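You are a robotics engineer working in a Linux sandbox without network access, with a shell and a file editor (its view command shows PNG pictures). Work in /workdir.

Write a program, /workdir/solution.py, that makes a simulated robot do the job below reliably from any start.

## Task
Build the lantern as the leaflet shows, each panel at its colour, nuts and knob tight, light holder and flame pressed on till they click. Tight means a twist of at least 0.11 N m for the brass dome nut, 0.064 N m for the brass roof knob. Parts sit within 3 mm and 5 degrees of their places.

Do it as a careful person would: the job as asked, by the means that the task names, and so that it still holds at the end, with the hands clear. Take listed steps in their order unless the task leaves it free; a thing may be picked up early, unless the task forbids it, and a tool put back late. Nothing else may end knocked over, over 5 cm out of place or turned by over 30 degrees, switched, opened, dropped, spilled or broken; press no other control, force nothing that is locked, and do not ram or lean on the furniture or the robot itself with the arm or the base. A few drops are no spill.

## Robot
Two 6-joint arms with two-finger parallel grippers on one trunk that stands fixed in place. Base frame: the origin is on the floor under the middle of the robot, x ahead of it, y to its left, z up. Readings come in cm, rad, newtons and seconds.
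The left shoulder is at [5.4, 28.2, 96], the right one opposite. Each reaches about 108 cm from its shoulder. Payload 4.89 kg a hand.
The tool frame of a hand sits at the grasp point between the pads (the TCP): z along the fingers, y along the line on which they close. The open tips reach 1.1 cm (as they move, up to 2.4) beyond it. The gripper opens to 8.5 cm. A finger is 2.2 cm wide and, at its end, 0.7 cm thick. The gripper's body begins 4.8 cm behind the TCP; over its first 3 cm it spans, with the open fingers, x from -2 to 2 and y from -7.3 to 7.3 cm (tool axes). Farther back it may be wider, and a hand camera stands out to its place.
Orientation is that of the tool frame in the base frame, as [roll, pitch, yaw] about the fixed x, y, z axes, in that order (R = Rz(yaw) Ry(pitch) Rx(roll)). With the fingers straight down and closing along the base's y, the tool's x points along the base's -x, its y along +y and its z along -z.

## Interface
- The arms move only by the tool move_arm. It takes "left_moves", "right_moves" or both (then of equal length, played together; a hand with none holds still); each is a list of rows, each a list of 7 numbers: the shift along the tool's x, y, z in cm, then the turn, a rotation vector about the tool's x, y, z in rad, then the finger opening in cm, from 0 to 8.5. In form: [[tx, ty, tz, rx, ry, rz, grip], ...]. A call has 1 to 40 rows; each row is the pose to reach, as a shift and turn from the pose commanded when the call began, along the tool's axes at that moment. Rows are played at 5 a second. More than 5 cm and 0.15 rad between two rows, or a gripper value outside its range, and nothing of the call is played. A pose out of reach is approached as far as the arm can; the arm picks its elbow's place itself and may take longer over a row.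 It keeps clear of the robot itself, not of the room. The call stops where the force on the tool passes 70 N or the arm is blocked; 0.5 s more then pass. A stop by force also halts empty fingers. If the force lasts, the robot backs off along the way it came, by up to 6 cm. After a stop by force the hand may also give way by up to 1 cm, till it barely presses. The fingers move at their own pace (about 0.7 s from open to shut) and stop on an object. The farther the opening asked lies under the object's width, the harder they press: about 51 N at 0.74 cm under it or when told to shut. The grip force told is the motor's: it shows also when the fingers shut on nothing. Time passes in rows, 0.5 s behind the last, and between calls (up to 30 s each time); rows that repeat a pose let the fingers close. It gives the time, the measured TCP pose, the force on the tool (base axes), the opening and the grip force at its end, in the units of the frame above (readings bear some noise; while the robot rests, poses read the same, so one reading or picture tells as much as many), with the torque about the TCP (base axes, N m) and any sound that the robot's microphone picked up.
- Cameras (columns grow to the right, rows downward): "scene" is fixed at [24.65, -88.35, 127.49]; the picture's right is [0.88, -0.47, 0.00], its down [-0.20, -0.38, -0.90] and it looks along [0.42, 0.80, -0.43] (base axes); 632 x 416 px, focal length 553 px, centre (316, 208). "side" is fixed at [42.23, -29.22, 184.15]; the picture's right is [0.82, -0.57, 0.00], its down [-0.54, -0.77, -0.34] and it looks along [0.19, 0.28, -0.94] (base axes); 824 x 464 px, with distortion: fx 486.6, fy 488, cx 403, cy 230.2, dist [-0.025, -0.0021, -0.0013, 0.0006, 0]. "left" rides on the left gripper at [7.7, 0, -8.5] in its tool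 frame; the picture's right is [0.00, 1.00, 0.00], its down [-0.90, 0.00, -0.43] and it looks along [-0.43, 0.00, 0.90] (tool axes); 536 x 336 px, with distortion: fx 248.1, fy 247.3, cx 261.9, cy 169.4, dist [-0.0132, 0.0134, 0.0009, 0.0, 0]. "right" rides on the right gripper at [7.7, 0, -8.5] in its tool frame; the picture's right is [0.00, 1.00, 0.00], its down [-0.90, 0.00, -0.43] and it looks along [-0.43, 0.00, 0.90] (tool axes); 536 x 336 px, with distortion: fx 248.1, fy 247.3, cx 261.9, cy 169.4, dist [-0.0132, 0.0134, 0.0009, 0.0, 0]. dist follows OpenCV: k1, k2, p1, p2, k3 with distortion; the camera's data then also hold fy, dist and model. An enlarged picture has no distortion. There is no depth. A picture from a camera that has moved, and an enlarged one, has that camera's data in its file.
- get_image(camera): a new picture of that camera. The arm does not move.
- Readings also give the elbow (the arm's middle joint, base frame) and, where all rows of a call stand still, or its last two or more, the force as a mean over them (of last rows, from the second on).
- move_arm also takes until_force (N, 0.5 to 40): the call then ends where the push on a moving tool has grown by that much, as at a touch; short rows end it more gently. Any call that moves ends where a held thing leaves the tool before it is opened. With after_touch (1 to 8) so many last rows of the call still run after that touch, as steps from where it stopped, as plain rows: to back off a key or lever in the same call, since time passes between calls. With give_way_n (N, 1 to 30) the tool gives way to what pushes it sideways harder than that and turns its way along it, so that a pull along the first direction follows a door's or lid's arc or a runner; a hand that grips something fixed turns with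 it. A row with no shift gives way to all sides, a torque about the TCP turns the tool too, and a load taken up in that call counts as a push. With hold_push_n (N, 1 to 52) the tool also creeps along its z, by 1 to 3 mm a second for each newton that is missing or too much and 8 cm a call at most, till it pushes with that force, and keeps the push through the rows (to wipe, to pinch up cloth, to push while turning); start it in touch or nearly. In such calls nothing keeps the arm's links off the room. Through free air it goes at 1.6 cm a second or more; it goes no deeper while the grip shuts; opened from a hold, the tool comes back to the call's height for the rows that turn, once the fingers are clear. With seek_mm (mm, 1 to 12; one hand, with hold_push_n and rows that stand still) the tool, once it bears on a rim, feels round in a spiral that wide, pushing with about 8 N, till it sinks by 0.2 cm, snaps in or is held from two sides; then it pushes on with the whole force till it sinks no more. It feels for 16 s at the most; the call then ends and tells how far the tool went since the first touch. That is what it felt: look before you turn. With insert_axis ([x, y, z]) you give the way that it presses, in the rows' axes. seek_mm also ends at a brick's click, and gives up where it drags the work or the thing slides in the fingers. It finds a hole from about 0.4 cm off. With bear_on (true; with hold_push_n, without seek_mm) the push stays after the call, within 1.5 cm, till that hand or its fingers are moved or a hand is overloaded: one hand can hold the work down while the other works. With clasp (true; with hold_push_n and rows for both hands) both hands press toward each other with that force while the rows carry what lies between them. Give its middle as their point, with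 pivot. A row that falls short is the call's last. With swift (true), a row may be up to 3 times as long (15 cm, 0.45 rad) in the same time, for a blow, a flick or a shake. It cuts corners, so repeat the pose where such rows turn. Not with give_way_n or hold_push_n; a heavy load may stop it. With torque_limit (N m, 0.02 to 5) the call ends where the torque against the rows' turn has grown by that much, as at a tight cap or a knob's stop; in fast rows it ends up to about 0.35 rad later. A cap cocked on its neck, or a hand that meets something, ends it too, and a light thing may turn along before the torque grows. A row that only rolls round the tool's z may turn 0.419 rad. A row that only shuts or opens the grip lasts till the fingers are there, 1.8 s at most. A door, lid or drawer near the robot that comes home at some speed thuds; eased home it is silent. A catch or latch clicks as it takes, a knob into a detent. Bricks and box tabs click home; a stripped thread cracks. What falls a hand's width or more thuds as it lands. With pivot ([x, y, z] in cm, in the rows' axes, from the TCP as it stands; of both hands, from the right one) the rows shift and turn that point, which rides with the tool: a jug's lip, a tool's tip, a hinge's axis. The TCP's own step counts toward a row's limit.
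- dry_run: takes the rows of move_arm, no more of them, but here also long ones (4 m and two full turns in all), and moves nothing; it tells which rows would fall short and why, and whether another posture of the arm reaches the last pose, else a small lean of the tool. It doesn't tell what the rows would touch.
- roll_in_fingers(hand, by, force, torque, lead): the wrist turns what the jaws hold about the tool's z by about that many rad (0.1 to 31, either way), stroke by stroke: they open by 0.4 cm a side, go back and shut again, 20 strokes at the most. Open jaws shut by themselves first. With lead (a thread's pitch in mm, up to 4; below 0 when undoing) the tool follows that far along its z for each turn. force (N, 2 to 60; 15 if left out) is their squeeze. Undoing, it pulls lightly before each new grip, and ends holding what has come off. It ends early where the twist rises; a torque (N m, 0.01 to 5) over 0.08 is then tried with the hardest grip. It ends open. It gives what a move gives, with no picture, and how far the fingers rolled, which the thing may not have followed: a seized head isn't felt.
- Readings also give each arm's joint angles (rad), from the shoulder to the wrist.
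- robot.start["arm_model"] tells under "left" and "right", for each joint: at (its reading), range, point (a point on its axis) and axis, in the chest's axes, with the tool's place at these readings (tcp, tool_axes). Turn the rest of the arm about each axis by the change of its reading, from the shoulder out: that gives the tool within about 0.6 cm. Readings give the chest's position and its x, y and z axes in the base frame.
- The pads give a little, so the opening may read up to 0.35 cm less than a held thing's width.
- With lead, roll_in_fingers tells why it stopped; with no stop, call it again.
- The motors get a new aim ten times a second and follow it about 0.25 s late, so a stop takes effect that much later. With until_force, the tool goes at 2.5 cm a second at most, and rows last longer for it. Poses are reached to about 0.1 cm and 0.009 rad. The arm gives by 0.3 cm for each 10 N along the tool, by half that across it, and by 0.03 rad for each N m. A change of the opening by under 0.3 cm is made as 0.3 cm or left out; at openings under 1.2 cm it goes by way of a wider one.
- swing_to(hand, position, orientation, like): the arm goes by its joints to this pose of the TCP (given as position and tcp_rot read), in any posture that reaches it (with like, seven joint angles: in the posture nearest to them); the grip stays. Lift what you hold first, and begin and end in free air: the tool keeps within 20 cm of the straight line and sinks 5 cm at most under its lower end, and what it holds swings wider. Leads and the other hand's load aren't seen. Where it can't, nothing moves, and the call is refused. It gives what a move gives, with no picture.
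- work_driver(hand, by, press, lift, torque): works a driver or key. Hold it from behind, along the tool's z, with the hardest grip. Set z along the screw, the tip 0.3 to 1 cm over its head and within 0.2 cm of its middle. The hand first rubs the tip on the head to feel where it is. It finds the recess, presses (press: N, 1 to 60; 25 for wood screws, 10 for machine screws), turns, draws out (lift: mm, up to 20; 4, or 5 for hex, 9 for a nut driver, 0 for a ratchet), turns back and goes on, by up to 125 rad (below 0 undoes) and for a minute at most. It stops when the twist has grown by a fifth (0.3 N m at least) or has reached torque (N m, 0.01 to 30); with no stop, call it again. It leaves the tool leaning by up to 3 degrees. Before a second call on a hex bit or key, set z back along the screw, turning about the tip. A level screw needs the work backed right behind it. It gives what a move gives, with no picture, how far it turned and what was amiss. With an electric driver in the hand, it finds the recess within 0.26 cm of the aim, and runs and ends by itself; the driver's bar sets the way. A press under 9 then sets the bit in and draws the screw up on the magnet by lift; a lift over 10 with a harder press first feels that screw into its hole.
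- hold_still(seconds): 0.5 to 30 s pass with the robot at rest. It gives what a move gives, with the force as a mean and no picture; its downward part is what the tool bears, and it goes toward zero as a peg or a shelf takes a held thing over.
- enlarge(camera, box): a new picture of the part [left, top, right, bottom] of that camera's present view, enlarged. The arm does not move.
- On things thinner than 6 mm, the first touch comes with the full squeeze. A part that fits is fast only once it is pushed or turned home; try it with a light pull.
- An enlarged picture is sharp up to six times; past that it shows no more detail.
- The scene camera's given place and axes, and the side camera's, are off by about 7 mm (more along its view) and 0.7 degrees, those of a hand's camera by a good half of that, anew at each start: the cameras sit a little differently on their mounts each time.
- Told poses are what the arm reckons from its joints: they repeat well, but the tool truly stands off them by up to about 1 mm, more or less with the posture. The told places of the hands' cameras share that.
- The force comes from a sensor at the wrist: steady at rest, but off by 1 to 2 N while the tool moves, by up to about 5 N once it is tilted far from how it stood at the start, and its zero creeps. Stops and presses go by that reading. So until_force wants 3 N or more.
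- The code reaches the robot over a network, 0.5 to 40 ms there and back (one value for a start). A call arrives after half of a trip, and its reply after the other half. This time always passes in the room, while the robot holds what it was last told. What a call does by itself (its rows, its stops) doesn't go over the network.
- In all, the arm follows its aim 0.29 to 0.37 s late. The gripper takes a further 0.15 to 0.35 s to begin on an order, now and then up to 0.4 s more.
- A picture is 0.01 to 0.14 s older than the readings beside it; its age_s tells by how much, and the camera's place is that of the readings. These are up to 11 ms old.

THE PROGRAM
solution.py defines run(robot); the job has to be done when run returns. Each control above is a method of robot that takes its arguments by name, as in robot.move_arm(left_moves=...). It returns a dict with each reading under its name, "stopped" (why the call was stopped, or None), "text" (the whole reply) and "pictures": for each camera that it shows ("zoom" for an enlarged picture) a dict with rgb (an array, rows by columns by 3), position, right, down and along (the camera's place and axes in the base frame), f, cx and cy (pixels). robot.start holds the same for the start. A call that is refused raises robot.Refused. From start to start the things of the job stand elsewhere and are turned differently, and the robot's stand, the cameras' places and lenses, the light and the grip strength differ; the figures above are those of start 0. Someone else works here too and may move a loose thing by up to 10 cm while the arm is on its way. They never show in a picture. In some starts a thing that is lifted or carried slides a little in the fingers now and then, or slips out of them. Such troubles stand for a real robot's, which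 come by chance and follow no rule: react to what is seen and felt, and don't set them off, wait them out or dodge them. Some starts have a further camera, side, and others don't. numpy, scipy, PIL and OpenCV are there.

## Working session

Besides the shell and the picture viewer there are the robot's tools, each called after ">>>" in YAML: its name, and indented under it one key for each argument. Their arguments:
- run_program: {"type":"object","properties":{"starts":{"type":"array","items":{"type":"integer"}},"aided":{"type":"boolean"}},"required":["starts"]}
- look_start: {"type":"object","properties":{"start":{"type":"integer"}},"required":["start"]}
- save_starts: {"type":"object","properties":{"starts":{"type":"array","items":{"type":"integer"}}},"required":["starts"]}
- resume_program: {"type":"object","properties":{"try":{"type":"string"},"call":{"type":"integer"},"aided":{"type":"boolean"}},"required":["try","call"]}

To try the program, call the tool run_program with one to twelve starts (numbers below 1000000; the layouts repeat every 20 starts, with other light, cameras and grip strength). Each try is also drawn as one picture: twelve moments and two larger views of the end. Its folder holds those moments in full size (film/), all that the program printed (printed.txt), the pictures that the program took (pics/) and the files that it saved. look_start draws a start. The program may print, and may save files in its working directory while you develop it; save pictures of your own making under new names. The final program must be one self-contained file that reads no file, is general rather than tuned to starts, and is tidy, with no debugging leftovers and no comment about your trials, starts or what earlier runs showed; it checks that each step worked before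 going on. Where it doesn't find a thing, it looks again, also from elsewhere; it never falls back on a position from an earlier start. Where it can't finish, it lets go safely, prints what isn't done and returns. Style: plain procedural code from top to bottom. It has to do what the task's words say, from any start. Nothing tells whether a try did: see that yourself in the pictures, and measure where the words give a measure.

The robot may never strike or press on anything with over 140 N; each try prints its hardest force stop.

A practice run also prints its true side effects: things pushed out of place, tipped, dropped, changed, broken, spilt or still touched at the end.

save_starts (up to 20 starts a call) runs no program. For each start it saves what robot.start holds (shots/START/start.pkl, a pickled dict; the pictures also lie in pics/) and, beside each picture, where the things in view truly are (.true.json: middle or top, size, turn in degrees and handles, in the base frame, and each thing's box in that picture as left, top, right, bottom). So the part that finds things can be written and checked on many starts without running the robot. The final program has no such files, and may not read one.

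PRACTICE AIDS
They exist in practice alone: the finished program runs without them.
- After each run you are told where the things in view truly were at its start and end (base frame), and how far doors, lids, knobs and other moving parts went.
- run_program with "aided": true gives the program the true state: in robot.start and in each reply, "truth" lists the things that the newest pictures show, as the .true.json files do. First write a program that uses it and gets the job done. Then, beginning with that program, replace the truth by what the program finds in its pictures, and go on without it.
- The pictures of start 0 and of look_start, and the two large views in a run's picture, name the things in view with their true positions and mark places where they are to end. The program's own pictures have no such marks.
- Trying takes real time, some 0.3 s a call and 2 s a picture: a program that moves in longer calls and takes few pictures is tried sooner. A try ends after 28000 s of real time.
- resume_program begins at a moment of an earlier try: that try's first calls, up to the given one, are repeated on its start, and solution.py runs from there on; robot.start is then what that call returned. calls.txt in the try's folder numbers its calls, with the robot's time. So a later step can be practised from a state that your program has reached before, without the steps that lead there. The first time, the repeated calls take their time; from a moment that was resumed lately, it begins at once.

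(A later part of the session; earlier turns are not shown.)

```bash
cd /workdir; cat > tab.py <<'E'
import json,pickle,glob,sys
import numpy as np
for s in range(20):
    T={}
    for f in glob.glob(f'shots/{s}/pics/*.true.json'):
        for t in json.load(open(f))['things']:
            T[(t['name'],tuple(t['centre']))]=t
    d=pickle.load(open(f'shots/{s}/start.pkl','rb'))
    print('== start',s,list(d['pictures']),d['left_position'],d['right_position'],d['chest position'], {c:(p['rgb'].shape[:2],p['f']) for c,p in d['pictures'].items()}, d['pictures']['scene']['position'])
    for k in sorted(T):
        t=T[k]; print('   ',t['name'],t['centre'],t['size'],t['yaw'],t['tilt'],t['foot_top_z'])
E
python3 tab.py | head -150
```

```text
== start 0 ['scene', 'right', 'left', 'side'] [56.04, 26.47, 101.82] [51.4, -22.52, 108.41] [-0.01, -0.0, 96.01] {'scene': ((416, 632), 553.4), 'right': ((336, 536), 248.1), 'left': ((336, 536), 248.1), 'side': ((464, 824), 486.6)} [ 24.65 -88.35 127.49]
    battery tea light [69.5, -37.5, 76.1] [3.8, 3.8, 3.1] -92.0 0 [74.6, 77.7]
    blue wave panel [82.5, 31.1, 80.5] [8.6, 0.3, 11.9] -84.0 1 [74.6, 86.5]
    brass dome nut [61.2, -21.6, 74.9] [1.8, 1.7, 1.8] -169.0 90 [73.6, 76.1]
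    brass dome nut [62.7, -38.3, 75.5] [1.8, 1.7, 1.8] -92.0 0 [74.6, 76.4]
    brass dome nut [62.9, -33.3, 75.5] [1.8, 1.7, 1.8] -92.0 0 [74.6, 76.4]
    brass dome nut [67.7, -43.1, 75.5] [1.8, 1.7, 1.8] -150.0 0 [74.6, 76.4]
    green leaf panel [62.2, 29.1, 80.5] [8.6, 0.3, 11.9] -84.0 1 [74.6, 86.5]
    grooved corner post [64.6, 19.3, 80.6] [2.2, 2.2, 12.0] -84.0 0 [74.6, 86.6]
    grooved corner post [65.2, 12.3, 80.6] [2.2, 2.2, 12.0] 6.0 0 [74.6, 86.6]
    grooved corner post [73.5, 20.1, 80.6] [2.2, 2.2, 12.0] 96.0 0 [74.6, 86.6]
    grooved corner post [74.2, 13.2, 80.6] [2.2, 2.2, 12.0] -84.0 0 [74.6, 86.6]
    lantern base [74.2, -12.2, 81.9] [14.0, 14.0, 15.7] -93.0 0 [74.0, 89.7]
    lantern roof [81.0, -48.3, 77.0] [7.4, 7.4, 4.9] -92.0 0 [74.6, 79.5]
    lantern top frame [81.4, -33.8, 76.1] [14.0, 14.0, 1.0] -92.0 0 [75.6, 76.6]
    pink heart panel [69.0, 29.7, 80.5] [8.6, 0.3, 11.9] -84.0 1 [74.6, 86.5]
    yellow sun panel [75.8, 30.4, 80.5] [8.6, 0.3, 11.9] -84.0 1 [74.6, 86.5]
== start 1 ['scene', 'right', 'left', 'side'] [62.3, 13.34, 103.2] [57.82, -37.76, 101.12] [0.01, -0.0, 96.0] {'scene': ((416, 632), 564.0), 'right': ((336, 536), 248.1), 'left': ((336, 536), 248.1), 'side': ((464, 824), 609.7)} [ 13.3   47.33 118.46]
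    battery tea light [77.7, -42.8, 76.1] [3.8, 3.8, 3.1] -37.0 0 [74.6, 77.7]
    blue wave panel [94.6, 21.5, 80.5] [8.6, 0.3, 11.9] -90.0 1 [74.6, 86.5]
    brass dome nut [70.7, -42.1, 75.5] [1.8, 1.7, 1.8] 9.0 0 [74.6, 76.4]
    brass dome nut [72.0, -46.0, 75.5] [1.8, 1.7, 1.8] -95.0 0 [74.6, 76.4]
    brass dome nut [72.8, -36.1, 75.5] [1.8, 1.7, 1.8] -95.0 0 [74.6, 76.4]
    brass dome nut [73.2, -31.1, 75.5] [1.8, 1.7, 1.8] -95.0 0 [74.6, 76.4]
    green leaf panel [74.2, 21.5, 80.5] [8.6, 0.3, 11.9] -90.0 1 [74.6, 86.5]
    grooved corner post [75.6, 4.5, 80.6] [2.2, 2.2, 12.0] 0.0 0 [74.6, 86.6]
    grooved corner post [75.6, 11.5, 80.6] [2.2, 2.2, 12.0] -90.0 0 [74.6, 86.6]
    grooved corner post [84.6, 4.5, 80.6] [2.2, 2.2, 12.0] -90.0 0 [74.6, 86.6]
    grooved corner post [84.6, 11.5, 80.6] [2.2, 2.2, 12.0] 90.0 0 [74.6, 86.6]
    lantern base [86.2, -17.1, 81.9] [14.0, 14.0, 15.7] -100.0 0 [74.0, 89.7]
    lantern roof [90.0, -52.0, 77.0] [7.4, 7.4, 4.9] -95.0 0 [74.6, 79.5]
    lantern top frame [91.2, -37.6, 76.1] [14.0, 14.0, 1.0] -95.0 0 [75.6, 76.6]
    pink heart panel [81.0, 21.5, 80.5] [8.6, 0.3, 11.9] -90.0 1 [74.6, 86.5]
    yellow sun panel [87.8, 21.5, 80.5] [8.6, 0.3, 11.9] -90.0 1 [74.6, 86.5]
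== start 2 ['scene', 'right', 'left', 'side'] [64.05, 25.15, 100.62] [54.95, -36.74, 104.71] [-0.0, 0.01, 95.99] {'scene': ((416, 632), 517.7), 'right': ((336, 536), 248.1), 'left': ((336, 536), 248.1), 'side': ((464, 824), 428.2)} [ 44.56 -98.09 121.1 ]
    battery tea light [69.2, -41.2, 76.1] [3.8, 3.8, 3.1] -86.0 0 [74.6, 77.7]
    blue wave panel [84.4, 23.3, 80.5] [8.6, 0.3, 11.9] -96.0 1 [74.6, 86.5]
    brass dome nut [59.8, -39.3, 75.5] [1.8, 1.7, 1.8] 94.0 0 [74.6, 76.4]
    brass dome nut [61.8, -32.7, 75.5] [1.8, 1.7, 1.8] -86.0 0 [74.6, 76.4]
    brass dome nut [64.4, -40.9, 75.5] [1.8, 1.7, 1.8] -114.0 0 [74.6, 76.4]
    brass dome nut [67.5, -45.9, 75.5] [1.8, 1.7, 1.8] 99.0 0 [74.6, 76.4]
    green leaf panel [64.1, 25.3, 80.5] [8.6, 0.3, 11.9] -96.0 1 [74.6, 86.5]
    grooved corner post [63.8, 8.2, 80.6] [2.2, 2.2, 12.0] -6.0 0 [74.6, 86.6]
    grooved corner post [64.5, 15.2, 80.6] [2.2, 2.2, 12.0] -96.0 0 [74.6, 86.6]
    grooved corner post [72.8, 7.3, 80.6] [2.2, 2.2, 12.0] -96.0 0 [74.6, 86.6]
    grooved corner post [73.4, 14.3, 80.6] [2.2, 2.2, 12.0] 84.0 0 [74.6, 86.6]
    lantern base [76.2, -16.1, 81.9] [14.0, 14.0, 15.7] -88.0 0 [74.0, 89.7]
    lantern roof [84.1, -50.9, 77.0] [7.4, 7.4, 4.9] -111.0 0 [74.6, 79.5]
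    lantern top frame [80.7, -36.3, 76.1] [14.0, 14.0, 1.0] -86.0 0 [75.6, 76.6]
    pink heart panel [70.9, 24.6, 80.5] [8.6, 0.3, 11.9] -96.0 1 [74.6, 86.5]
    yellow sun panel [77.6, 23.9, 80.5] [8.6, 0.3, 11.9] -96.0 1 [74.6, 86.5]
== start 3 ['scene', 'right', 'left', 'side'] [61.94, 8.87, 100.73] [53.3, -38.61, 98.58] [-0.0, -0.01, 96.0] {'scene': ((416, 632), 494.8), 'right': ((336, 536), 248.1), 'left': ((336, 536), 248.1), 'side': ((464, 824), 580.3)} [ 31.85 -98.59 115.53]
    battery tea light [64.6, -47.0, 76.1] [3.8, 3.8, 3.1] -88.0 0 [74.6, 77.7]
    blue wave panel [80.5, 17.1, 80.5] [8.6, 0.3, 11.9] -94.0 1 [74.6, 86.5]
    brass dome nut [57.8, -43.2, 75.5] [1.8, 1.7, 1.8] -88.0 0 [74.6, 76.4]
    brass dome nut [58.0, -48.2, 75.5] [1.8, 1.7, 1.8] -88.0 0 [74.6, 76.4]
    brass dome nut [58.2, -53.2, 75.5] [1.8, 1.7, 1.8] -88.0 0 [74.6, 76.4]
    brass dome nut [58.9, -39.2, 75.5] [1.8, 1.7, 1.8] 133.0 0 [74.6, 76.4]
    green leaf panel [60.1, 18.7, 80.5] [8.6, 0.3, 11.9] -94.0 1 [74.6, 86.5]
    grooved corner post [60.2, 1.6, 80.6] [2.2, 2.2, 12.0] -4.0 0 [74.6, 86.6]
    grooved corner post [60.7, 8.6, 80.6] [2.2, 2.2, 12.0] -94.0 0 [74.6, 86.6]
    grooved corner post [69.2, 0.9, 80.6] [2.2, 2.2, 12.0] -94.0 0 [74.6, 86.6]
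    grooved corner post [69.7, 7.9, 80.6] [2.2, 2.2, 12.0] 86.0 0 [74.6, 86.6]
    lantern base [70.8, -22.2, 81.9] [14.0, 14.0, 15.7] -75.0 0 [74.0, 89.7]
    lantern roof [76.8, -57.0, 77.0] [7.4, 7.4, 4.9] -88.0 0 [74.6, 79.5]
    lantern top frame [76.3, -42.5, 76.1] [14.0, 14.0, 1.0] -88.0 0 [75.6, 76.6]
    pink heart panel [66.9, 18.2, 80.5] [8.6, 0.3, 11.9] -94.0 1 [74.6, 86.5]
    yellow sun panel [73.7, 17.6, 80.5] [8.6, 0.3, 11.9] -94.0 1 [74.6, 86.5]
== start 4 ['scene', 'right', 'left', 'side'] [54.68, 12.47, 108.15] [53.67, -37.04, 103.99] [0.01, -0.01, 96.0] {'scene': ((416, 632), 536.3), 'right': ((336, 536), 248.1), 'left': ((336, 536), 248.1), 'side': ((464, 824), 527.8)} [  2.73 -84.91 120.78]
    battery tea light [64.8, -40.8, 76.1] [3.8, 3.8, 3.1] -86.0 0 [74.6, 77.7]
    blue wave panel [80.3, 24.0, 80.5] [8.6, 0.3, 11.9] -89.0 1 [74.6, 86.5]
    brass dome nut [57.9, -44.4, 75.5] [1.8, 1.7, 1.8] -173.0 0 [74.6, 76.4]
    brass dome nut [58.2, -39.8, 75.5] [1.8, 1.7, 1.8] 27.0 0 [74.6, 76.4]
    brass dome nut [59.0, -30.0, 75.5] [1.8, 1.7, 1.8] 20.0 0 [74.6, 76.4]
    brass dome nut [61.4, -49.4, 75.5] [1.8, 1.7, 1.8] -40.0 0 [74.6, 76.4]
    green leaf panel [59.9, 23.5, 80.5] [8.6, 0.3, 11.9] -89.0 1 [74.6, 86.5]
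    grooved corner post [61.5, 13.6, 80.6] [2.2, 2.2, 12.0] -89.0 0 [74.6, 86.6]
    grooved corner post [61.6, 6.6, 80.6] [2.2, 2.2, 12.0] 1.0 0 [74.6, 86.6]
    grooved corner post [70.5, 13.8, 80.6] [2.2, 2.2, 12.0] 91.0 0 [74.6, 86.6]
    grooved corner post [70.6, 6.8, 80.6] [2.2, 2.2, 12.0] -89.0 0 [74.6, 86.6]
    lantern base [71.9, -16.5, 81.9] [14.0, 14.0, 15.7] -93.0 0 [74.0, 89.7]
    lantern roof [77.3, -50.4, 77.0] [7.4, 7.4, 4.9] -86.0 0 [74.6, 79.5]
    lantern top frame [76.3, -35.9, 76.1] [14.0, 14.0, 1.0] -86.0 0 [75.6, 76.6]
    pink heart panel [66.7, 23.7, 80.5] [8.6, 0.3, 11.9] -89.0 1 [74.6, 86.5]
    yellow sun panel [73.5, 23.8, 80.5] [8.6, 0.3, 11.9] -89.0 1 [74.6, 86.5]
== start 5 ['scene', 'right', 'left', 'side'] [67.0, 16.68, 102.92] [53.25, -31.27, 107.55] [-0.01, 0.0, 96.0] {'scene': ((416, 632), 543.5), 'right': ((336, 536), 248.1), 'left': ((336, 536), 248.1), 'side': ((464, 824), 512.6)} [ 10.8   48.3  116.23]
    battery tea light [71.3, -44.9, 76.1] [3.8, 3.8, 3.1] -91.0 0 [74.6, 77.7]
    blue wave panel [82.2, 17.9, 80.5] [8.6, 0.3, 11.9] -89.0 1 [74.6, 86.5]
    brass dome nut [61.8, -52.0, 75.5] [1.8, 1.7, 1.8] 13.0 0 [74.6, 76.4]
    brass dome nut [63.6, -37.0, 75.5] [1.8, 1.7, 1.8] -173.0 0 [74.6, 76.4]
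    brass dome nut [64.6, -40.8, 75.5] [1.8, 1.7, 1.8] -91.0 0 [74.6, 76.4]
    brass dome nut [66.5, -49.9, 75.5] [1.8, 1.7, 1.8] 58.0 0 [74.6, 76.4]
    green leaf panel [61.8, 17.5, 80.5] [8.6, 0.3, 11.9] -89.0 1 [74.6, 86.5]
    grooved corner post [63.4, 7.5, 80.6] [2.2, 2.2, 12.0] -89.0 0 [74.6, 86.6]
    grooved corner post [63.5, 0.5, 80.6] [2.2, 2.2, 12.0] 1.0 0 [74.6, 86.6]
    grooved corner post [72.4, 7.7, 80.6] [2.2, 2.2, 12.0] 91.0 0 [74.6, 86.6]
    grooved corner post [72.5, 0.7, 80.6] [2.2, 2.2, 12.0] -89.0 0 [74.6, 86.6]
    lantern base [75.3, -20.9, 81.9] [14.0, 14.0, 15.7] -86.0 0 [74.0, 89.7]
    lantern roof [87.5, -53.8, 77.0] [7.4, 7.4, 4.9] 87.0 0 [74.6, 79.5]
    lantern top frame [83.1, -41.1, 76.1] [14.0, 14.0, 1.0] -91.0 0 [75.6, 76.6]
    pink heart panel [68.6, 17.6, 80.5] [8.6, 0.3, 11.9] -89.0 1 [74.6, 86.5]
    yellow sun panel [75.4, 17.8, 80.5] [8.6, 0.3, 11.9] -89.0 1 [74.6, 86.5]
== start 6 ['scene', 'right', 'left', 'side'] [63.77, 24.05, 98.68] [59.02, -30.94, 99.63] [0.0, 0.01, 95.99] {'scene': ((416, 632), 515.2), 'right': ((336, 536), 248.1), 'left': ((336, 536), 248.1), 'side': ((464, 824), 475.8)} [ 25.53 -80.04 124.51]
    battery tea light [74.8, -37.5, 76.1] [3.8, 3.8, 3.1] -90.0 0 [74.6, 77.7]
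    blue wave panel [87.9, 28.5, 80.5] [8.6, 0.3, 11.9] -90.0 1 [74.6, 86.5]
    brass dome nut [65.9, -32.8, 75.5] [1.8, 1.7, 1.8] -134.0 0 [74.6, 76.4]
    brass dome nut [68.1, -43.5, 75.5] [1.8, 1.7, 1.8] -90.0 0 [74.6, 76.4]
    brass dome nut [68.1, -38.5, 75.5] [1.8, 1.7, 1.8] -90.0 0 [74.6, 76.4]
    brass dome nut [68.1, -28.5, 75.5] [1.8, 1.7, 1.8] -90.0 0 [74.6, 76.4]
    green leaf panel [67.5, 28.7, 80.5] [8.6, 0.3, 11.9] -90.0 1 [74.6, 86.5]
    grooved corner post [68.8, 11.7, 80.6] [2.2, 2.2, 12.0] 0.0 0 [74.6, 86.6]
    grooved corner post [68.8, 18.7, 80.6] [2.2, 2.2, 12.0] -90.0 0 [74.6, 86.6]
    grooved corner post [77.8, 11.6, 80.6] [2.2, 2.2, 12.0] -90.0 0 [74.6, 86.6]
    grooved corner post [77.8, 18.6, 80.6] [2.2, 2.2, 12.0] 90.0 0 [74.6, 86.6]
    lantern base [81.0, -12.5, 81.9] [14.0, 14.0, 15.7] -90.0 0 [74.0, 89.7]
    lantern roof [88.8, -45.1, 77.0] [7.4, 7.4, 4.9] -13.0 0 [74.6, 79.5]
    lantern top frame [89.5, -30.1, 76.0] [14.0, 14.0, 1.0] 86.0 3 [75.1, 76.9]
    pink heart panel [74.3, 28.6, 80.5] [8.6, 0.3, 11.9] -90.0 1 [74.6, 86.5]
    yellow sun panel [81.1, 28.6, 80.5] [8.6, 0.3, 11.9] -90.0 1 [74.6, 86.5]
== start 7 ['scene', 'right', 'left', 'side'] [54.12, 14.25, 106.82] [51.64, -30.23, 100.31] [0.0, -0.01, 96.0] {'scene': ((416, 632), 571.5), 'right': ((336, 536), 248.1), 'left': ((336, 536), 248.1), 'side': ((464, 824), 609.7)} [ 25.16  63.54 117.32]
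    battery tea light [74.0, -44.1, 76.1] [3.8, 3.8, 3.1] 117.0 0 [74.6, 77.7]
    blue wave panel [90.7, 24.3, 80.5] [8.6, 0.3, 11.9] -92.0 1 [74.6, 86.5]
    brass dome nut [65.9, -46.1, 75.5] [1.8, 1.7, 1.8] 141.0 0 [74.6, 76.4]
    brass dome nut [68.3, -39.8, 75.5] [1.8, 1.7, 1.8] -96.0 0 [74.6, 76.4]
    brass dome nut [68.8, -34.9, 75.5] [1.8, 1.7, 1.8] -96.0 0 [74.6, 76.4]
    brass dome nut [71.1, -30.0, 75.5] [1.8, 1.7, 1.8] -149.0 0 [74.6, 76.4]
    green leaf panel [70.3, 24.8, 80.5] [8.6, 0.3, 11.9] -92.0 1 [74.6, 86.5]
    grooved corner post [71.2, 7.8, 80.6] [2.2, 2.2, 12.0] -2.0 0 [74.6, 86.6]
    grooved corner post [71.4, 14.8, 80.6] [2.2, 2.2, 12.0] -92.0 0 [74.6, 86.6]
    grooved corner post [80.2, 7.5, 80.6] [2.2, 2.2, 12.0] -92.0 0 [74.6, 86.6]
    grooved corner post [80.4, 14.5, 80.6] [2.2, 2.2, 12.0] 88.0 0 [74.6, 86.6]
    lantern base [79.8, -15.6, 81.9] [14.0, 14.0, 15.7] -86.0 0 [74.0, 89.7]
    lantern roof [85.7, -51.2, 77.0] [7.4, 7.4, 4.9] -96.0 0 [74.6, 79.5]
    lantern top frame [87.2, -36.8, 76.1] [14.0, 14.0, 1.0] -96.0 0 [75.6, 76.6]
    pink heart panel [77.1, 24.6, 80.5] [8.6, 0.3, 11.9] -92.0 1 [74.6, 86.5]
    yellow sun panel [83.9, 24.5, 80.5] [8.6, 0.3, 11.9] -92.0 1 [74.6, 86.5]
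== start 8 ['scene', 'right', 'left', 'side'] [61.41, 29.06, 103.18] [62.48, -20.73, 107.06] [0.0, 0.01, 95.97] {'scene': ((416, 632), 508.9), 'right': ((336, 536), 248.1), 'left': ((336, 536), 248.1), 'side': ((464, 824), 594.9)} [ 43.03 -83.56 124.02]
    battery tea light [75.6, -29.2, 76.1] [3.8, 3.8, 3.1] -3.0 0 [74.6, 77.7]
    blue wave panel [86.9, 35.1, 80.5] [8.6, 0.3, 11.9] -90.0 1 [74.6, 86.5]
    brass dome nut [67.0, -25.7, 75.5] [1.8, 1.7, 1.8] 26.0 0 [74.6, 76.4]
    brass dome nut [67.7, -18.7, 75.5] [1.8, 1.7, 1.8] 70.0 0 [74.6, 76.4]
    brass dome nut [68.4, -37.8, 75.5] [1.8, 1.7, 1.8] -160.0 0 [74.6, 76.4]
    brass dome nut [69.5, -29.9, 75.5] [1.8, 1.7, 1.8] -142.0 0 [74.6, 76.4]
    green leaf panel [66.5, 35.2, 80.5] [8.6, 0.3, 11.9] -90.0 1 [74.6, 86.5]
    grooved corner post [67.8, 18.2, 80.6] [2.2, 2.2, 12.0] 0.0 0 [74.6, 86.6]
    grooved corner post [67.8, 25.2, 80.6] [2.2, 2.2, 12.0] -90.0 0 [74.6, 86.6]
    grooved corner post [76.8, 18.1, 80.6] [2.2, 2.2, 12.0] -90.0 0 [74.6, 86.6]
    grooved corner post [76.8, 25.1, 80.6] [2.2, 2.2, 12.0] 90.0 0 [74.6, 86.6]
    lantern base [82.6, -5.0, 81.9] [14.0, 14.0, 15.7] -90.0 0 [74.0, 89.7]
    lantern roof [85.2, -41.8, 77.0] [7.4, 7.4, 4.9] -95.0 0 [74.6, 79.5]Traceback (most recent call last):
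  File "/workdir/tab.py", line 11, in <module>
    t=T[k]; print('   ',t['name'],t['centre'],t['size'],t['yaw'],t['tilt'],t['foot_top_z'])
            ~~~~~^^^^^^^^^^^^^^^^^^^^^^^^^^^^^^^^^^^^^^^^^^^^^^^^^^^^^^^^^^^^^^^^^^^^^^^^^^
BrokenPipeError: [Errno 32] Broken pipe
```

```bash
cd /workdir; python3 -c "
from PIL import Image
ims=[Image.open(f'shots/{s}/pics/000_scene.png') for s in range(20)]
for k in range(0,20,6):
    W=Image.new('RGB',(1280,1290))
    for i,im in enumerate(ims[k:k+6]):
        im=im.resize((640,int(640*im.size[1]/im.size[0])))
        W.paste(im,((i%2)*640,(i//2)*430))
    W.save(f'/tmp/m{k}.png')
"
```

```text
(no output)
```

View /tmp/m0.png

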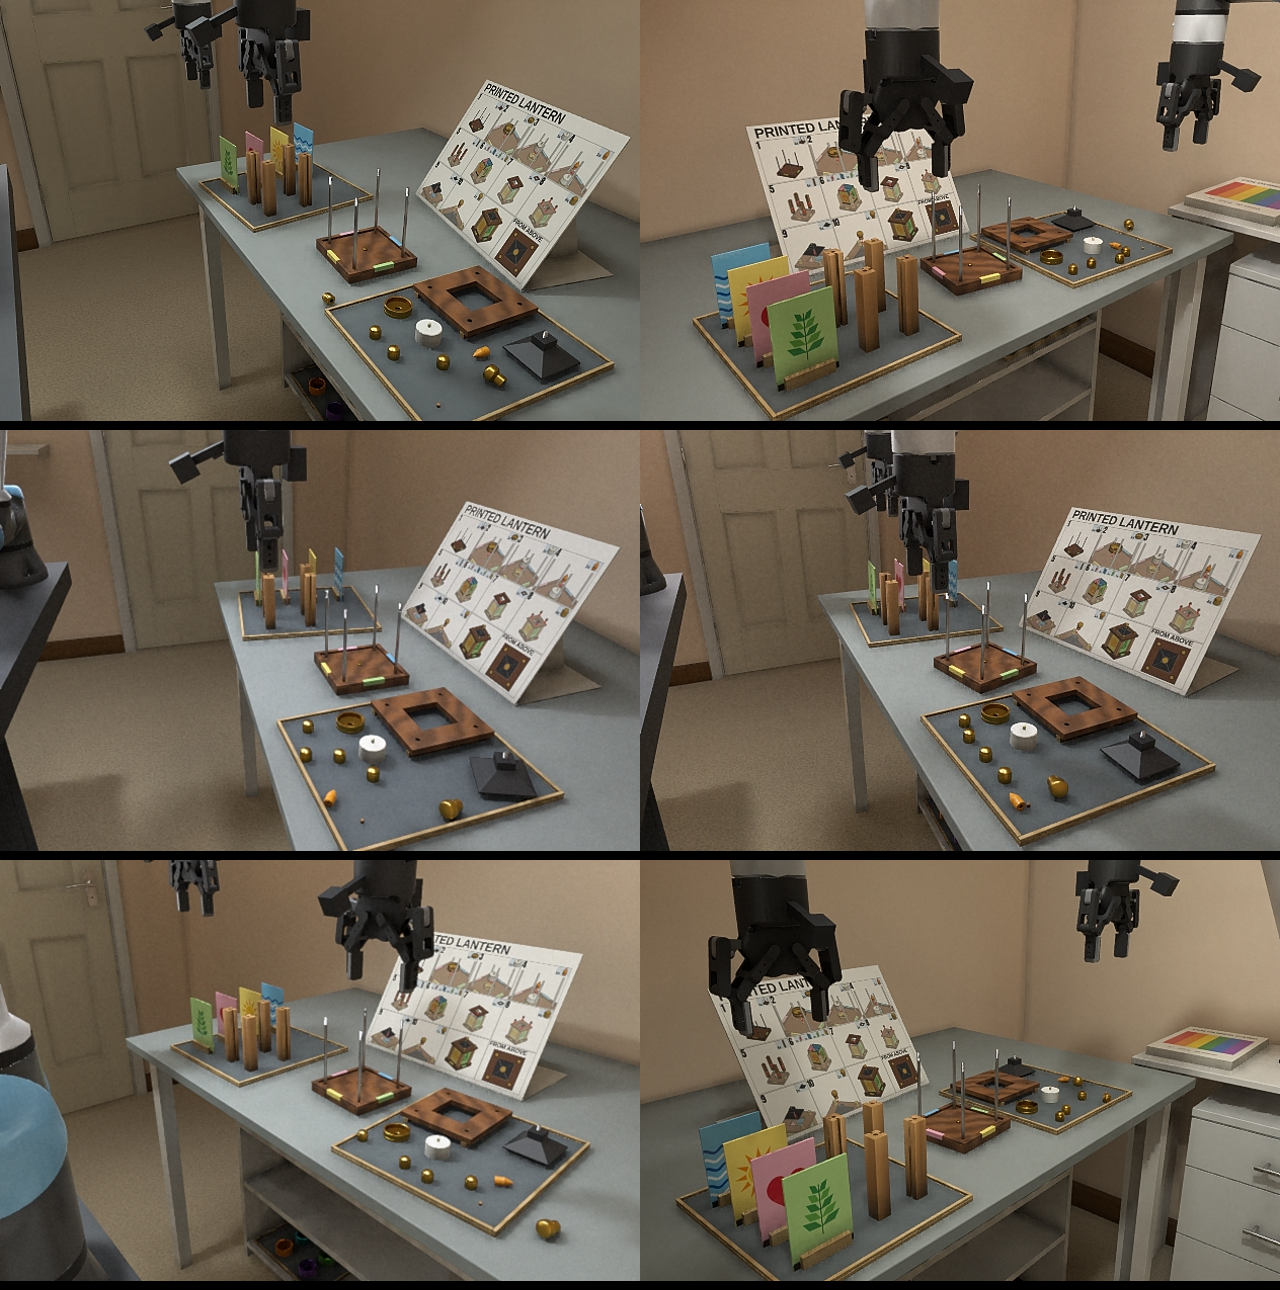

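View /tmp/m6.png

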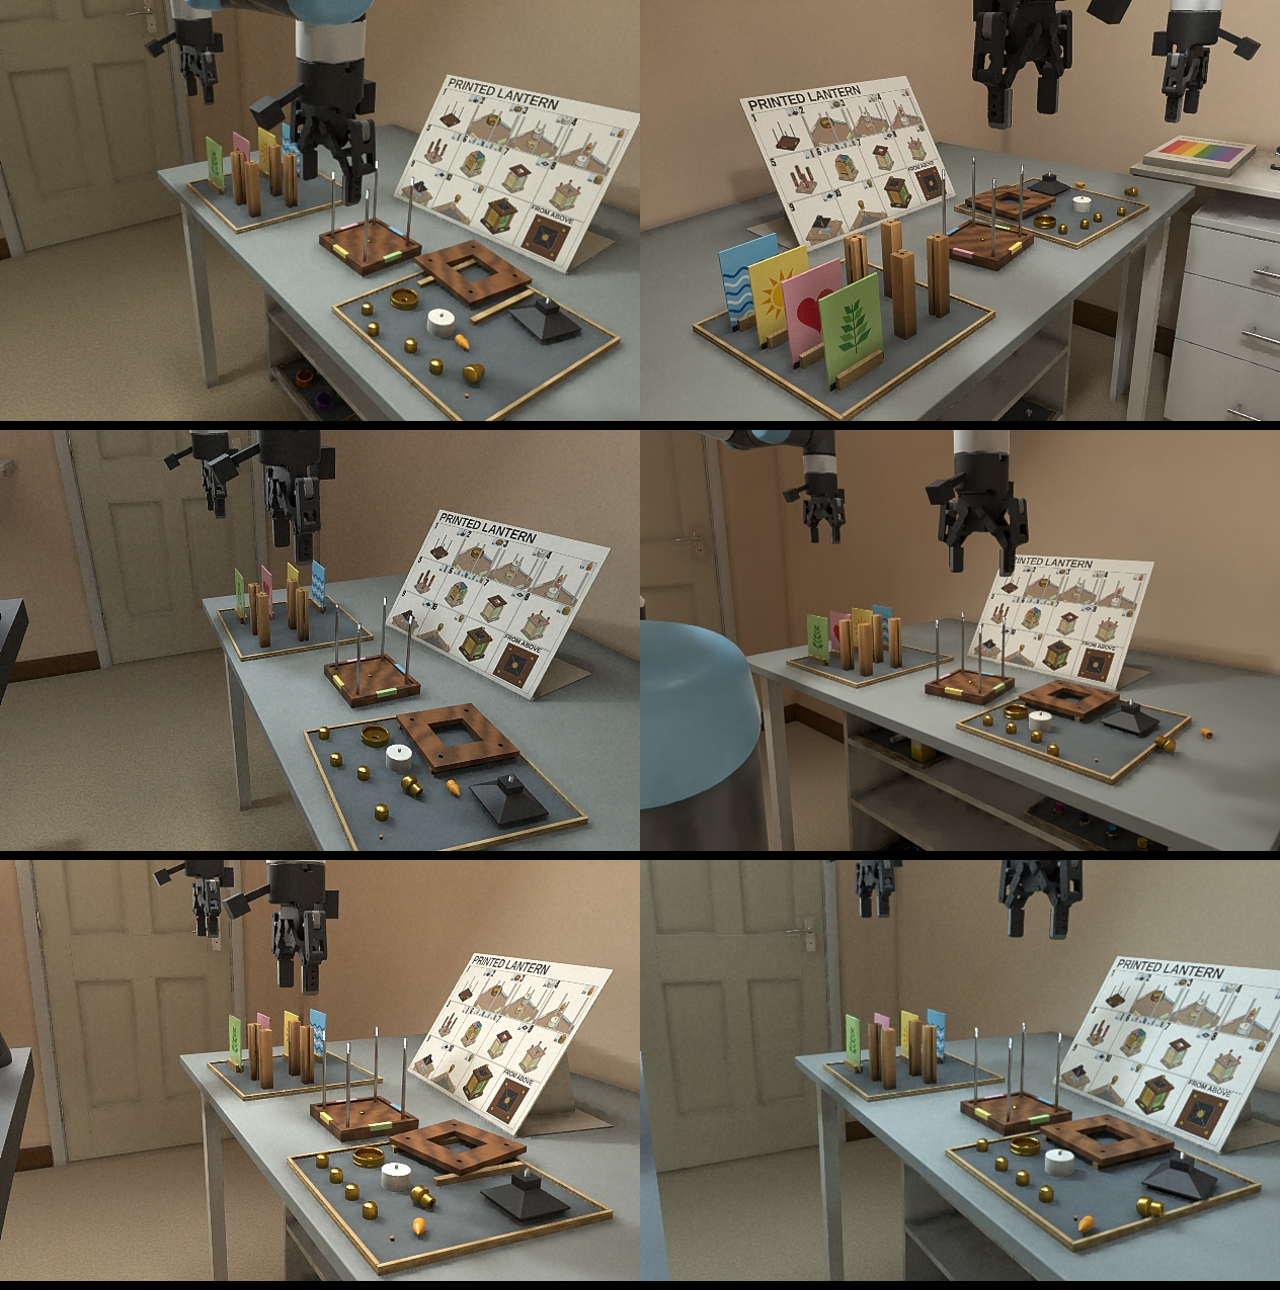

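View /tmp/m12.png

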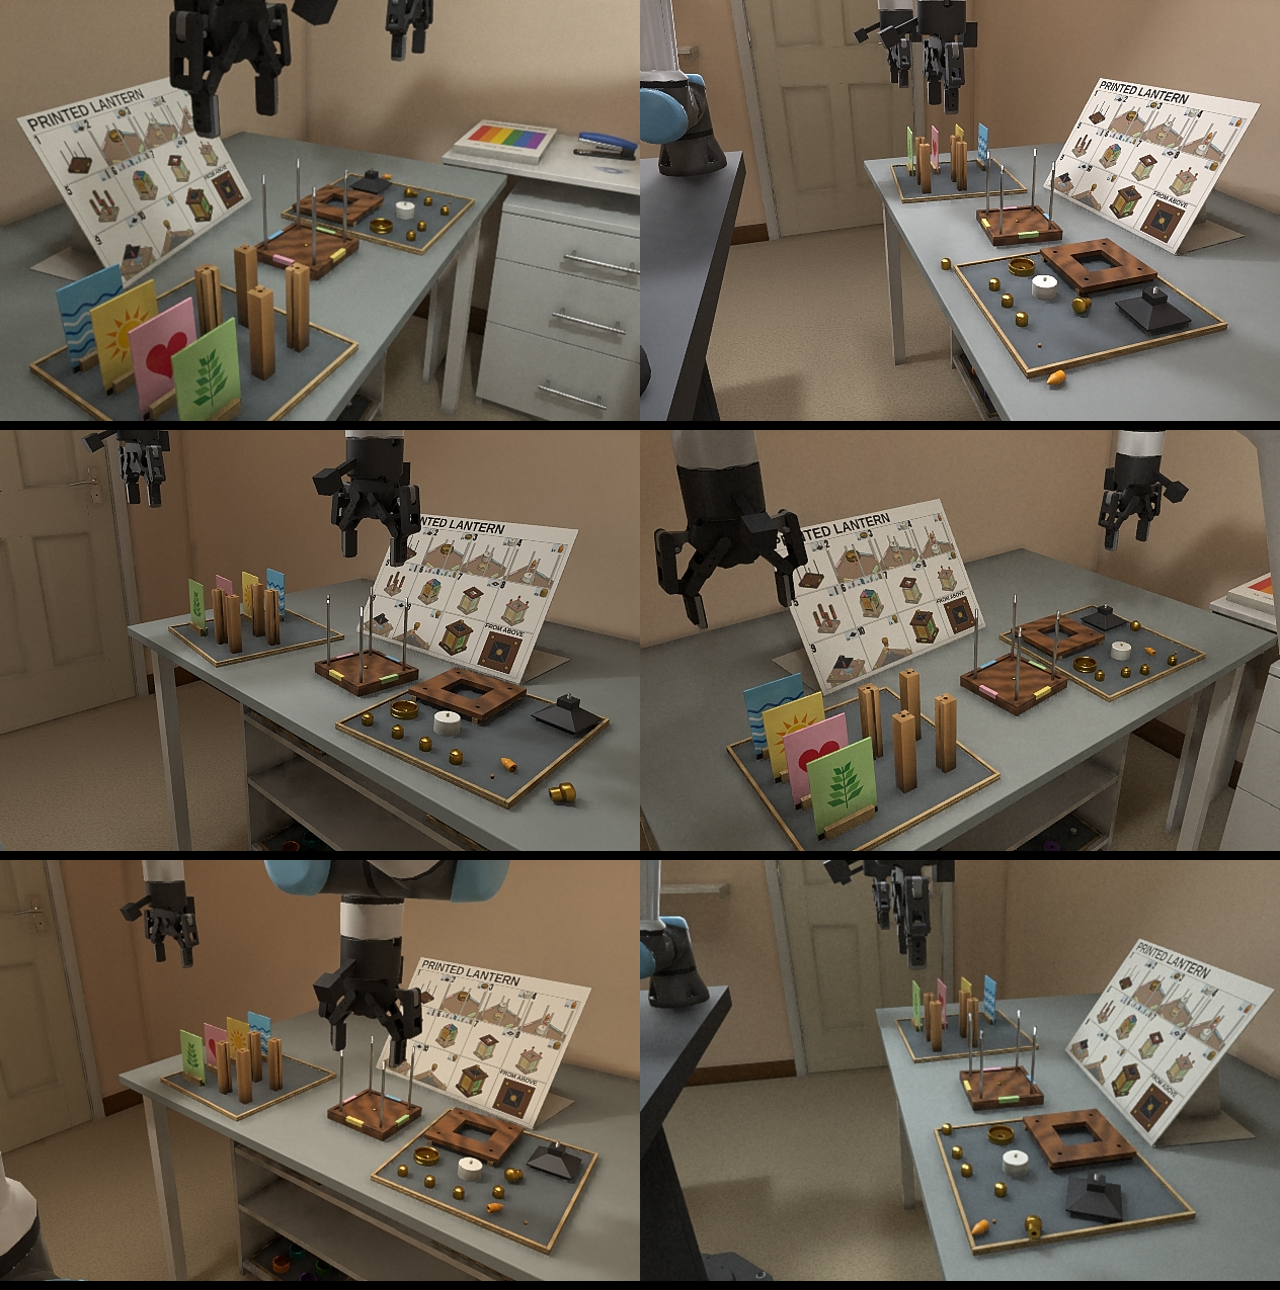

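```bash
cd /workdir; python3 tab.py > tab.txt; grep -c . tab.txt; grep -E "==" tab.txt | cut -c1-110; cut -d'[' -f1 tab.txt | grep -v == | sort | uniq -c; echo; grep -E "==|base|roof|frame|light|knob|flame|holder" tab.txt | cut -c1-100 | sed 's/\[.scene.*//' | awk '/==/{printf "\n%s %s:", $2,$3; next}{printf "%s |", $0}' | sed 's/  */ /g; s/\[14.0, 14.0, [0-9.]*\]//g; s/\[3.8, 3.8, 3.1\]//; s/\[7.4, 7.4, 4.9\]//; s/lantern //g; s/battery tea //'; echo; grep nut tab.txt | grep -v " 0 \[74.6"
```

```text
340
== start 0 ['scene', 'right', 'left', 'side'] [56.04, 26.47, 101.82] [51.4, -22.52, 108.41] [-0.01, -0.0, 96.0
== start 1 ['scene', 'right', 'left', 'side'] [62.3, 13.34, 103.2] [57.82, -37.76, 101.12] [0.01, -0.0, 96.0] 
== start 2 ['scene', 'right', 'left', 'side'] [64.05, 25.15, 100.62] [54.95, -36.74, 104.71] [-0.0, 0.01, 95.9
== start 3 ['scene', 'right', 'left', 'side'] [61.94, 8.87, 100.73] [53.3, -38.61, 98.58] [-0.0, -0.01, 96.0] 
== start 4 ['scene', 'right', 'left', 'side'] [54.68, 12.47, 108.15] [53.67, -37.04, 103.99] [0.01, -0.01, 96.
== start 5 ['scene', 'right', 'left', 'side'] [67.0, 16.68, 102.92] [53.25, -31.27, 107.55] [-0.01, 0.0, 96.0]
== start 6 ['scene', 'right', 'left', 'side'] [63.77, 24.05, 98.68] [59.02, -30.94, 99.63] [0.0, 0.01, 95.99] 
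== start 7 ['scene', 'right', 'left', 'side'] [54.12, 14.25, 106.82] [51.64, -30.23, 100.31] [0.0, -0.01, 96.0
== start 8 ['scene', 'right', 'left', 'side'] [61.41, 29.06, 103.18] [62.48, -20.73, 107.06] [0.0, 0.01, 95.97
== start 9 ['scene', 'right', 'left', 'side'] [69.29, 38.68, 104.99] [55.15, -23.1, 102.52] [-0.0, -0.01, 96.0
== start 10 ['scene', 'right', 'left', 'side'] [51.88, 29.97, 105.57] [54.49, -13.18, 99.9] [0.01, -0.01, 96.0
== start 11 ['scene', 'right', 'left', 'side'] [58.43, 21.16, 108.76] [63.09, -24.35, 106.39] [-0.0, -0.02, 96
== start 12 ['scene', 'right', 'left', 'side'] [62.54, 20.28, 109.24] [64.21, -27.98, 109.21] [-0.01, -0.01, 9
== start 13 ['scene', 'right', 'left', 'side'] [55.19, 23.12, 101.17] [53.96, -15.15, 102.26] [-0.0, -0.01, 95
== start 14 ['scene', 'right', 'left', 'side'] [55.02, 10.83, 106.33] [66.52, -37.08, 101.16] [-0.02, -0.03, 9
== start 15 ['scene', 'right', 'left', 'side'] [69.45, 41.22, 105.01] [70.24, -28.63, 99.2] [0.01, -0.0, 95.99
== start 16 ['scene', 'right', 'left', 'side'] [63.8, 27.61, 104.65] [55.2, -26.71, 100.71] [0.02, 0.01, 96.0]
== start 17 ['scene', 'right', 'left', 'side'] [61.68, 16.4, 102.97] [60.07, -44.21, 107.79] [0.0, 0.01, 96.01
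== start 18 ['scene', 'right', 'left', 'side'] [53.98, 15.03, 105.14] [70.82, -38.41, 104.44] [0.01, -0.01, 96
== start 19 ['scene', 'right', 'left', 'side'] [64.5, 25.23, 104.11] [61.63, -25.23, 106.71] [0.01, -0.03, 95.
     20     battery tea light 
     20     blue wave panel 
     80     brass dome nut 
     20     green leaf panel 
     80     grooved corner post 
     20     lantern base 
     20     lantern roof 
     20     lantern top frame 
     20     pink heart panel 
     20     yellow sun panel 


start 0: light [69.5, -37.5, 76.1]  -92.0 0 [74.6, 77.7] | base [74.2, -12.2, 81.9]  -93.0 0 [74.0, 89.7] | roof [81.0, -48.3, 77.0]  -92.0 0 [74.6, 79.5] | top frame [81.4, -33.8, 76.1]  -92.0 0 [75.6, 76.6] |
start 1: light [77.7, -42.8, 76.1]  -37.0 0 [74.6, 77.7] | base [86.2, -17.1, 81.9]  -100.0 0 [74.0, 89.7] | roof [90.0, -52.0, 77.0]  -95.0 0 [74.6, 79.5] | top frame [91.2, -37.6, 76.1]  -95.0 0 [75.6, 76.6] |
start 2: light [69.2, -41.2, 76.1]  -86.0 0 [74.6, 77.7] | base [76.2, -16.1, 81.9]  -88.0 0 [74.0, 89.7] | roof [84.1, -50.9, 77.0]  -111.0 0 [74.6, 79.5] | top frame [80.7, -36.3, 76.1]  -86.0 0 [75.6, 76.6] |
start 3: light [64.6, -47.0, 76.1]  -88.0 0 [74.6, 77.7] | base [70.8, -22.2, 81.9]  -75.0 0 [74.0, 89.7] | roof [76.8, -57.0, 77.0]  -88.0 0 [74.6, 79.5] | top frame [76.3, -42.5, 76.1]  -88.0 0 [75.6, 76.6] |
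start 4: light [64.8, -40.8, 76.1]  -86.0 0 [74.6, 77.7] | base [71.9, -16.5, 81.9]  -93.0 0 [74.0, 89.7] | roof [77.3, -50.4, 77.0]  -86.0 0 [74.6, 79.5] | top frame [76.3, -35.9, 76.1]  -86.0 0 [75.6, 76.6] |
start 5: light [71.3, -44.9, 76.1]  -91.0 0 [74.6, 77.7] | base [75.3, -20.9, 81.9]  -86.0 0 [74.0, 89.7] | roof [87.5, -53.8, 77.0]  87.0 0 [74.6, 79.5] | top frame [83.1, -41.1, 76.1]  -91.0 0 [75.6, 76.6] |
start 6: light [74.8, -37.5, 76.1]  -90.0 0 [74.6, 77.7] | base [81.0, -12.5, 81.9]  -90.0 0 [74.0, 89.7] | roof [88.8, -45.1, 77.0]  -13.0 0 [74.6, 79.5] | top frame [89.5, -30.1, 76.0]  86.0 3 [75.1, 76.9] |
start 7: light [74.0, -44.1, 76.1]  117.0 0 [74.6, 77.7] | base [79.8, -15.6, 81.9]  -86.0 0 [74.0, 89.7] | roof [85.7, -51.2, 77.0]  -96.0 0 [74.6, 79.5] | top frame [87.2, -36.8, 76.1]  -96.0 0 [75.6, 76.6] |
start 8: light [75.6, -29.2, 76.1]  -3.0 0 [74.6, 77.7] | base [82.6, -5.0, 81.9]  -90.0 0 [74.0, 89.7] | roof [85.2, -41.8, 77.0]  -95.0 0 [74.6, 79.5] | top frame [86.5, -27.3, 76.1]  -95.0 0 [75.6, 76.6] |
start 9: light [67.9, -26.0, 76.1]  -37.0 0 [74.6, 77.7] | base [75.9, -3.2, 81.9]  -79.0 0 [74.0, 89.7] | roof [79.3, -36.7, 77.0]  -93.0 0 [74.6, 79.5] | top frame [81.6, -23.5, 76.1]  -90.0 0 [75.6, 76.6] |
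start 10: light [62.8, -27.0, 76.1]  -91.0 0 [74.6, 77.7] | base [69.9, -3.2, 81.9]  -91.0 0 [74.0, 89.7] | roof [74.3, -37.7, 77.0]  -91.0 0 [74.6, 79.5] | top frame [76.2, -21.4, 76.1]  102.0 0 [75.6, 76.6] |
start 11: light [64.0, -30.8, 76.1]  -91.0 0 [74.6, 77.7] | base [72.0, -8.7, 81.9]  -89.0 0 [74.0, 89.7] | roof [74.7, -41.9, 77.0]  -157.0 0 [74.6, 79.5] | top frame [75.8, -26.9, 76.1]  -91.0 0 [75.6, 76.6] |
start 12: light [67.2, -40.0, 76.1]  -174.0 0 [74.6, 77.7] | base [76.8, -16.4, 81.9]  -94.0 0 [74.0, 89.7] | roof [79.5, -50.9, 77.0]  -93.0 0 [74.6, 79.5] | top frame [80.4, -36.4, 76.1]  -93.0 0 [75.6, 76.6] |
start 13: light [64.8, -32.5, 76.1]  -90.0 0 [74.6, 77.7] | base [71.8, -7.5, 81.9]  -97.0 0 [74.0, 89.7] | roof [76.6, -43.0, 77.0]  -90.0 0 [74.6, 79.5] | top frame [76.6, -28.5, 76.1]  -90.0 0 [75.6, 76.6] |
start 14: light [74.3, -45.8, 76.1]  -86.0 0 [74.6, 77.7] | base [80.9, -21.7, 81.9]  -97.0 0 [74.0, 89.7] | roof [90.3, -56.1, 77.0]  -93.0 0 [74.6, 79.5] | top frame [85.8, -41.0, 76.1]  -86.0 0 [75.6, 76.6] |
start 15: light [69.6, -30.9, 76.1]  -121.0 0 [74.6, 77.7] | base [75.0, -6.4, 81.9]  -86.0 0 [74.0, 89.7] | roof [81.6, -40.8, 77.0]  -94.0 0 [74.6, 79.5] | top frame [82.5, -26.3, 76.1]  -94.0 0 [75.6, 76.6] |
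start 16: light [74.4, -35.7, 76.1]  -88.0 0 [74.6, 77.7] | base [81.9, -11.3, 81.9]  -92.0 0 [74.0, 89.7] | roof [86.6, -45.7, 77.0]  -88.0 0 [74.6, 79.5] | top frame [86.0, -31.2, 76.1]  -88.0 0 [75.6, 76.6] |
start 17: light [74.1, -47.9, 76.1]  179.0 0 [74.6, 77.7] | base [79.9, -21.5, 81.9]  -93.0 0 [74.0, 89.7] | roof [82.4, -57.5, 77.0]  -28.0 0 [74.6, 79.5] | top frame [86.4, -43.1, 76.1]  -91.0 0 [75.6, 76.6] |
start 18: light [69.3, -49.0, 76.1]  114.0 0 [74.6, 77.7] | base [75.6, -20.5, 81.9]  -89.0 0 [74.0, 89.7] | roof [81.6, -58.0, 77.0]  -90.0 0 [74.6, 79.5] | top frame [81.6, -43.5, 76.1]  -90.0 0 [75.6, 76.6] |
start 19: light [78.6, -36.1, 76.1]  1.0 0 [74.6, 77.7] | base [86.4, -13.0, 81.9]  -93.0 0 [74.0, 89.7] | roof [91.6, -48.0, 77.0]  -90.0 0 [74.6, 79.5] | top frame [91.6, -33.5, 76.1]  -90.0 0 [75.6, 76.6] |
    brass dome nut [61.2, -21.6, 74.9] [1.8, 1.7, 1.8] -169.0 90 [73.6, 76.1]
    brass dome nut [53.2, -18.4, 74.9] [1.8, 1.7, 1.8] -4.0 0 [74.0, 75.8]
    brass dome nut [68.1, -24.6, 74.9] [1.8, 1.7, 1.8] 110.0 0 [74.0, 75.8]
```

```bash
cd /workdir; cat > solution.py <<'E'
import numpy as np, pickle
from PIL import Image
def run(robot):
    print(robot.start.keys())
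    print(robot.start.get('truth'))
    r=robot.enlarge(camera='side',box=[500,50,730,300])
    print(r['text']); print({k:(v if k!='rgb' else v.shape) for k,v in r['pictures']['zoom'].items()})
    for b in ([420,70,632,290],[440,95,540,165],[520,110,620,200],[425,135,525,205],[490,160,590,240],[410,170,510,250],[470,200,570,290]):
        r=robot.enlarge(camera='scene',box=b)
        print({k:(v if k!='rgb' else v.shape) for k,v in r['pictures']['zoom'].items()})
    for b in ([310,160,420,285],[360,280,460,370],[450,320,550,400]):
        r=robot.enlarge(camera='scene',box=b)
    r=robot.get_image(camera='right')
    print(r['text'], r.keys())
    r=robot.move_arm(right_moves=[[0,0,-1,0,0,0,8.5]])
    print(r['text'], r.keys(), r['pictures'].keys())
    r=robot.dry_run(right_moves=[[-30,0,10,0,0,0,8.5],[-60,0,10,0,0,0,8.5]])
    print(r['text'], r.keys())
    r=robot.hold_still(seconds=0.5)
    print(r['text'], r.keys())
E
```

```text
(no output)
```

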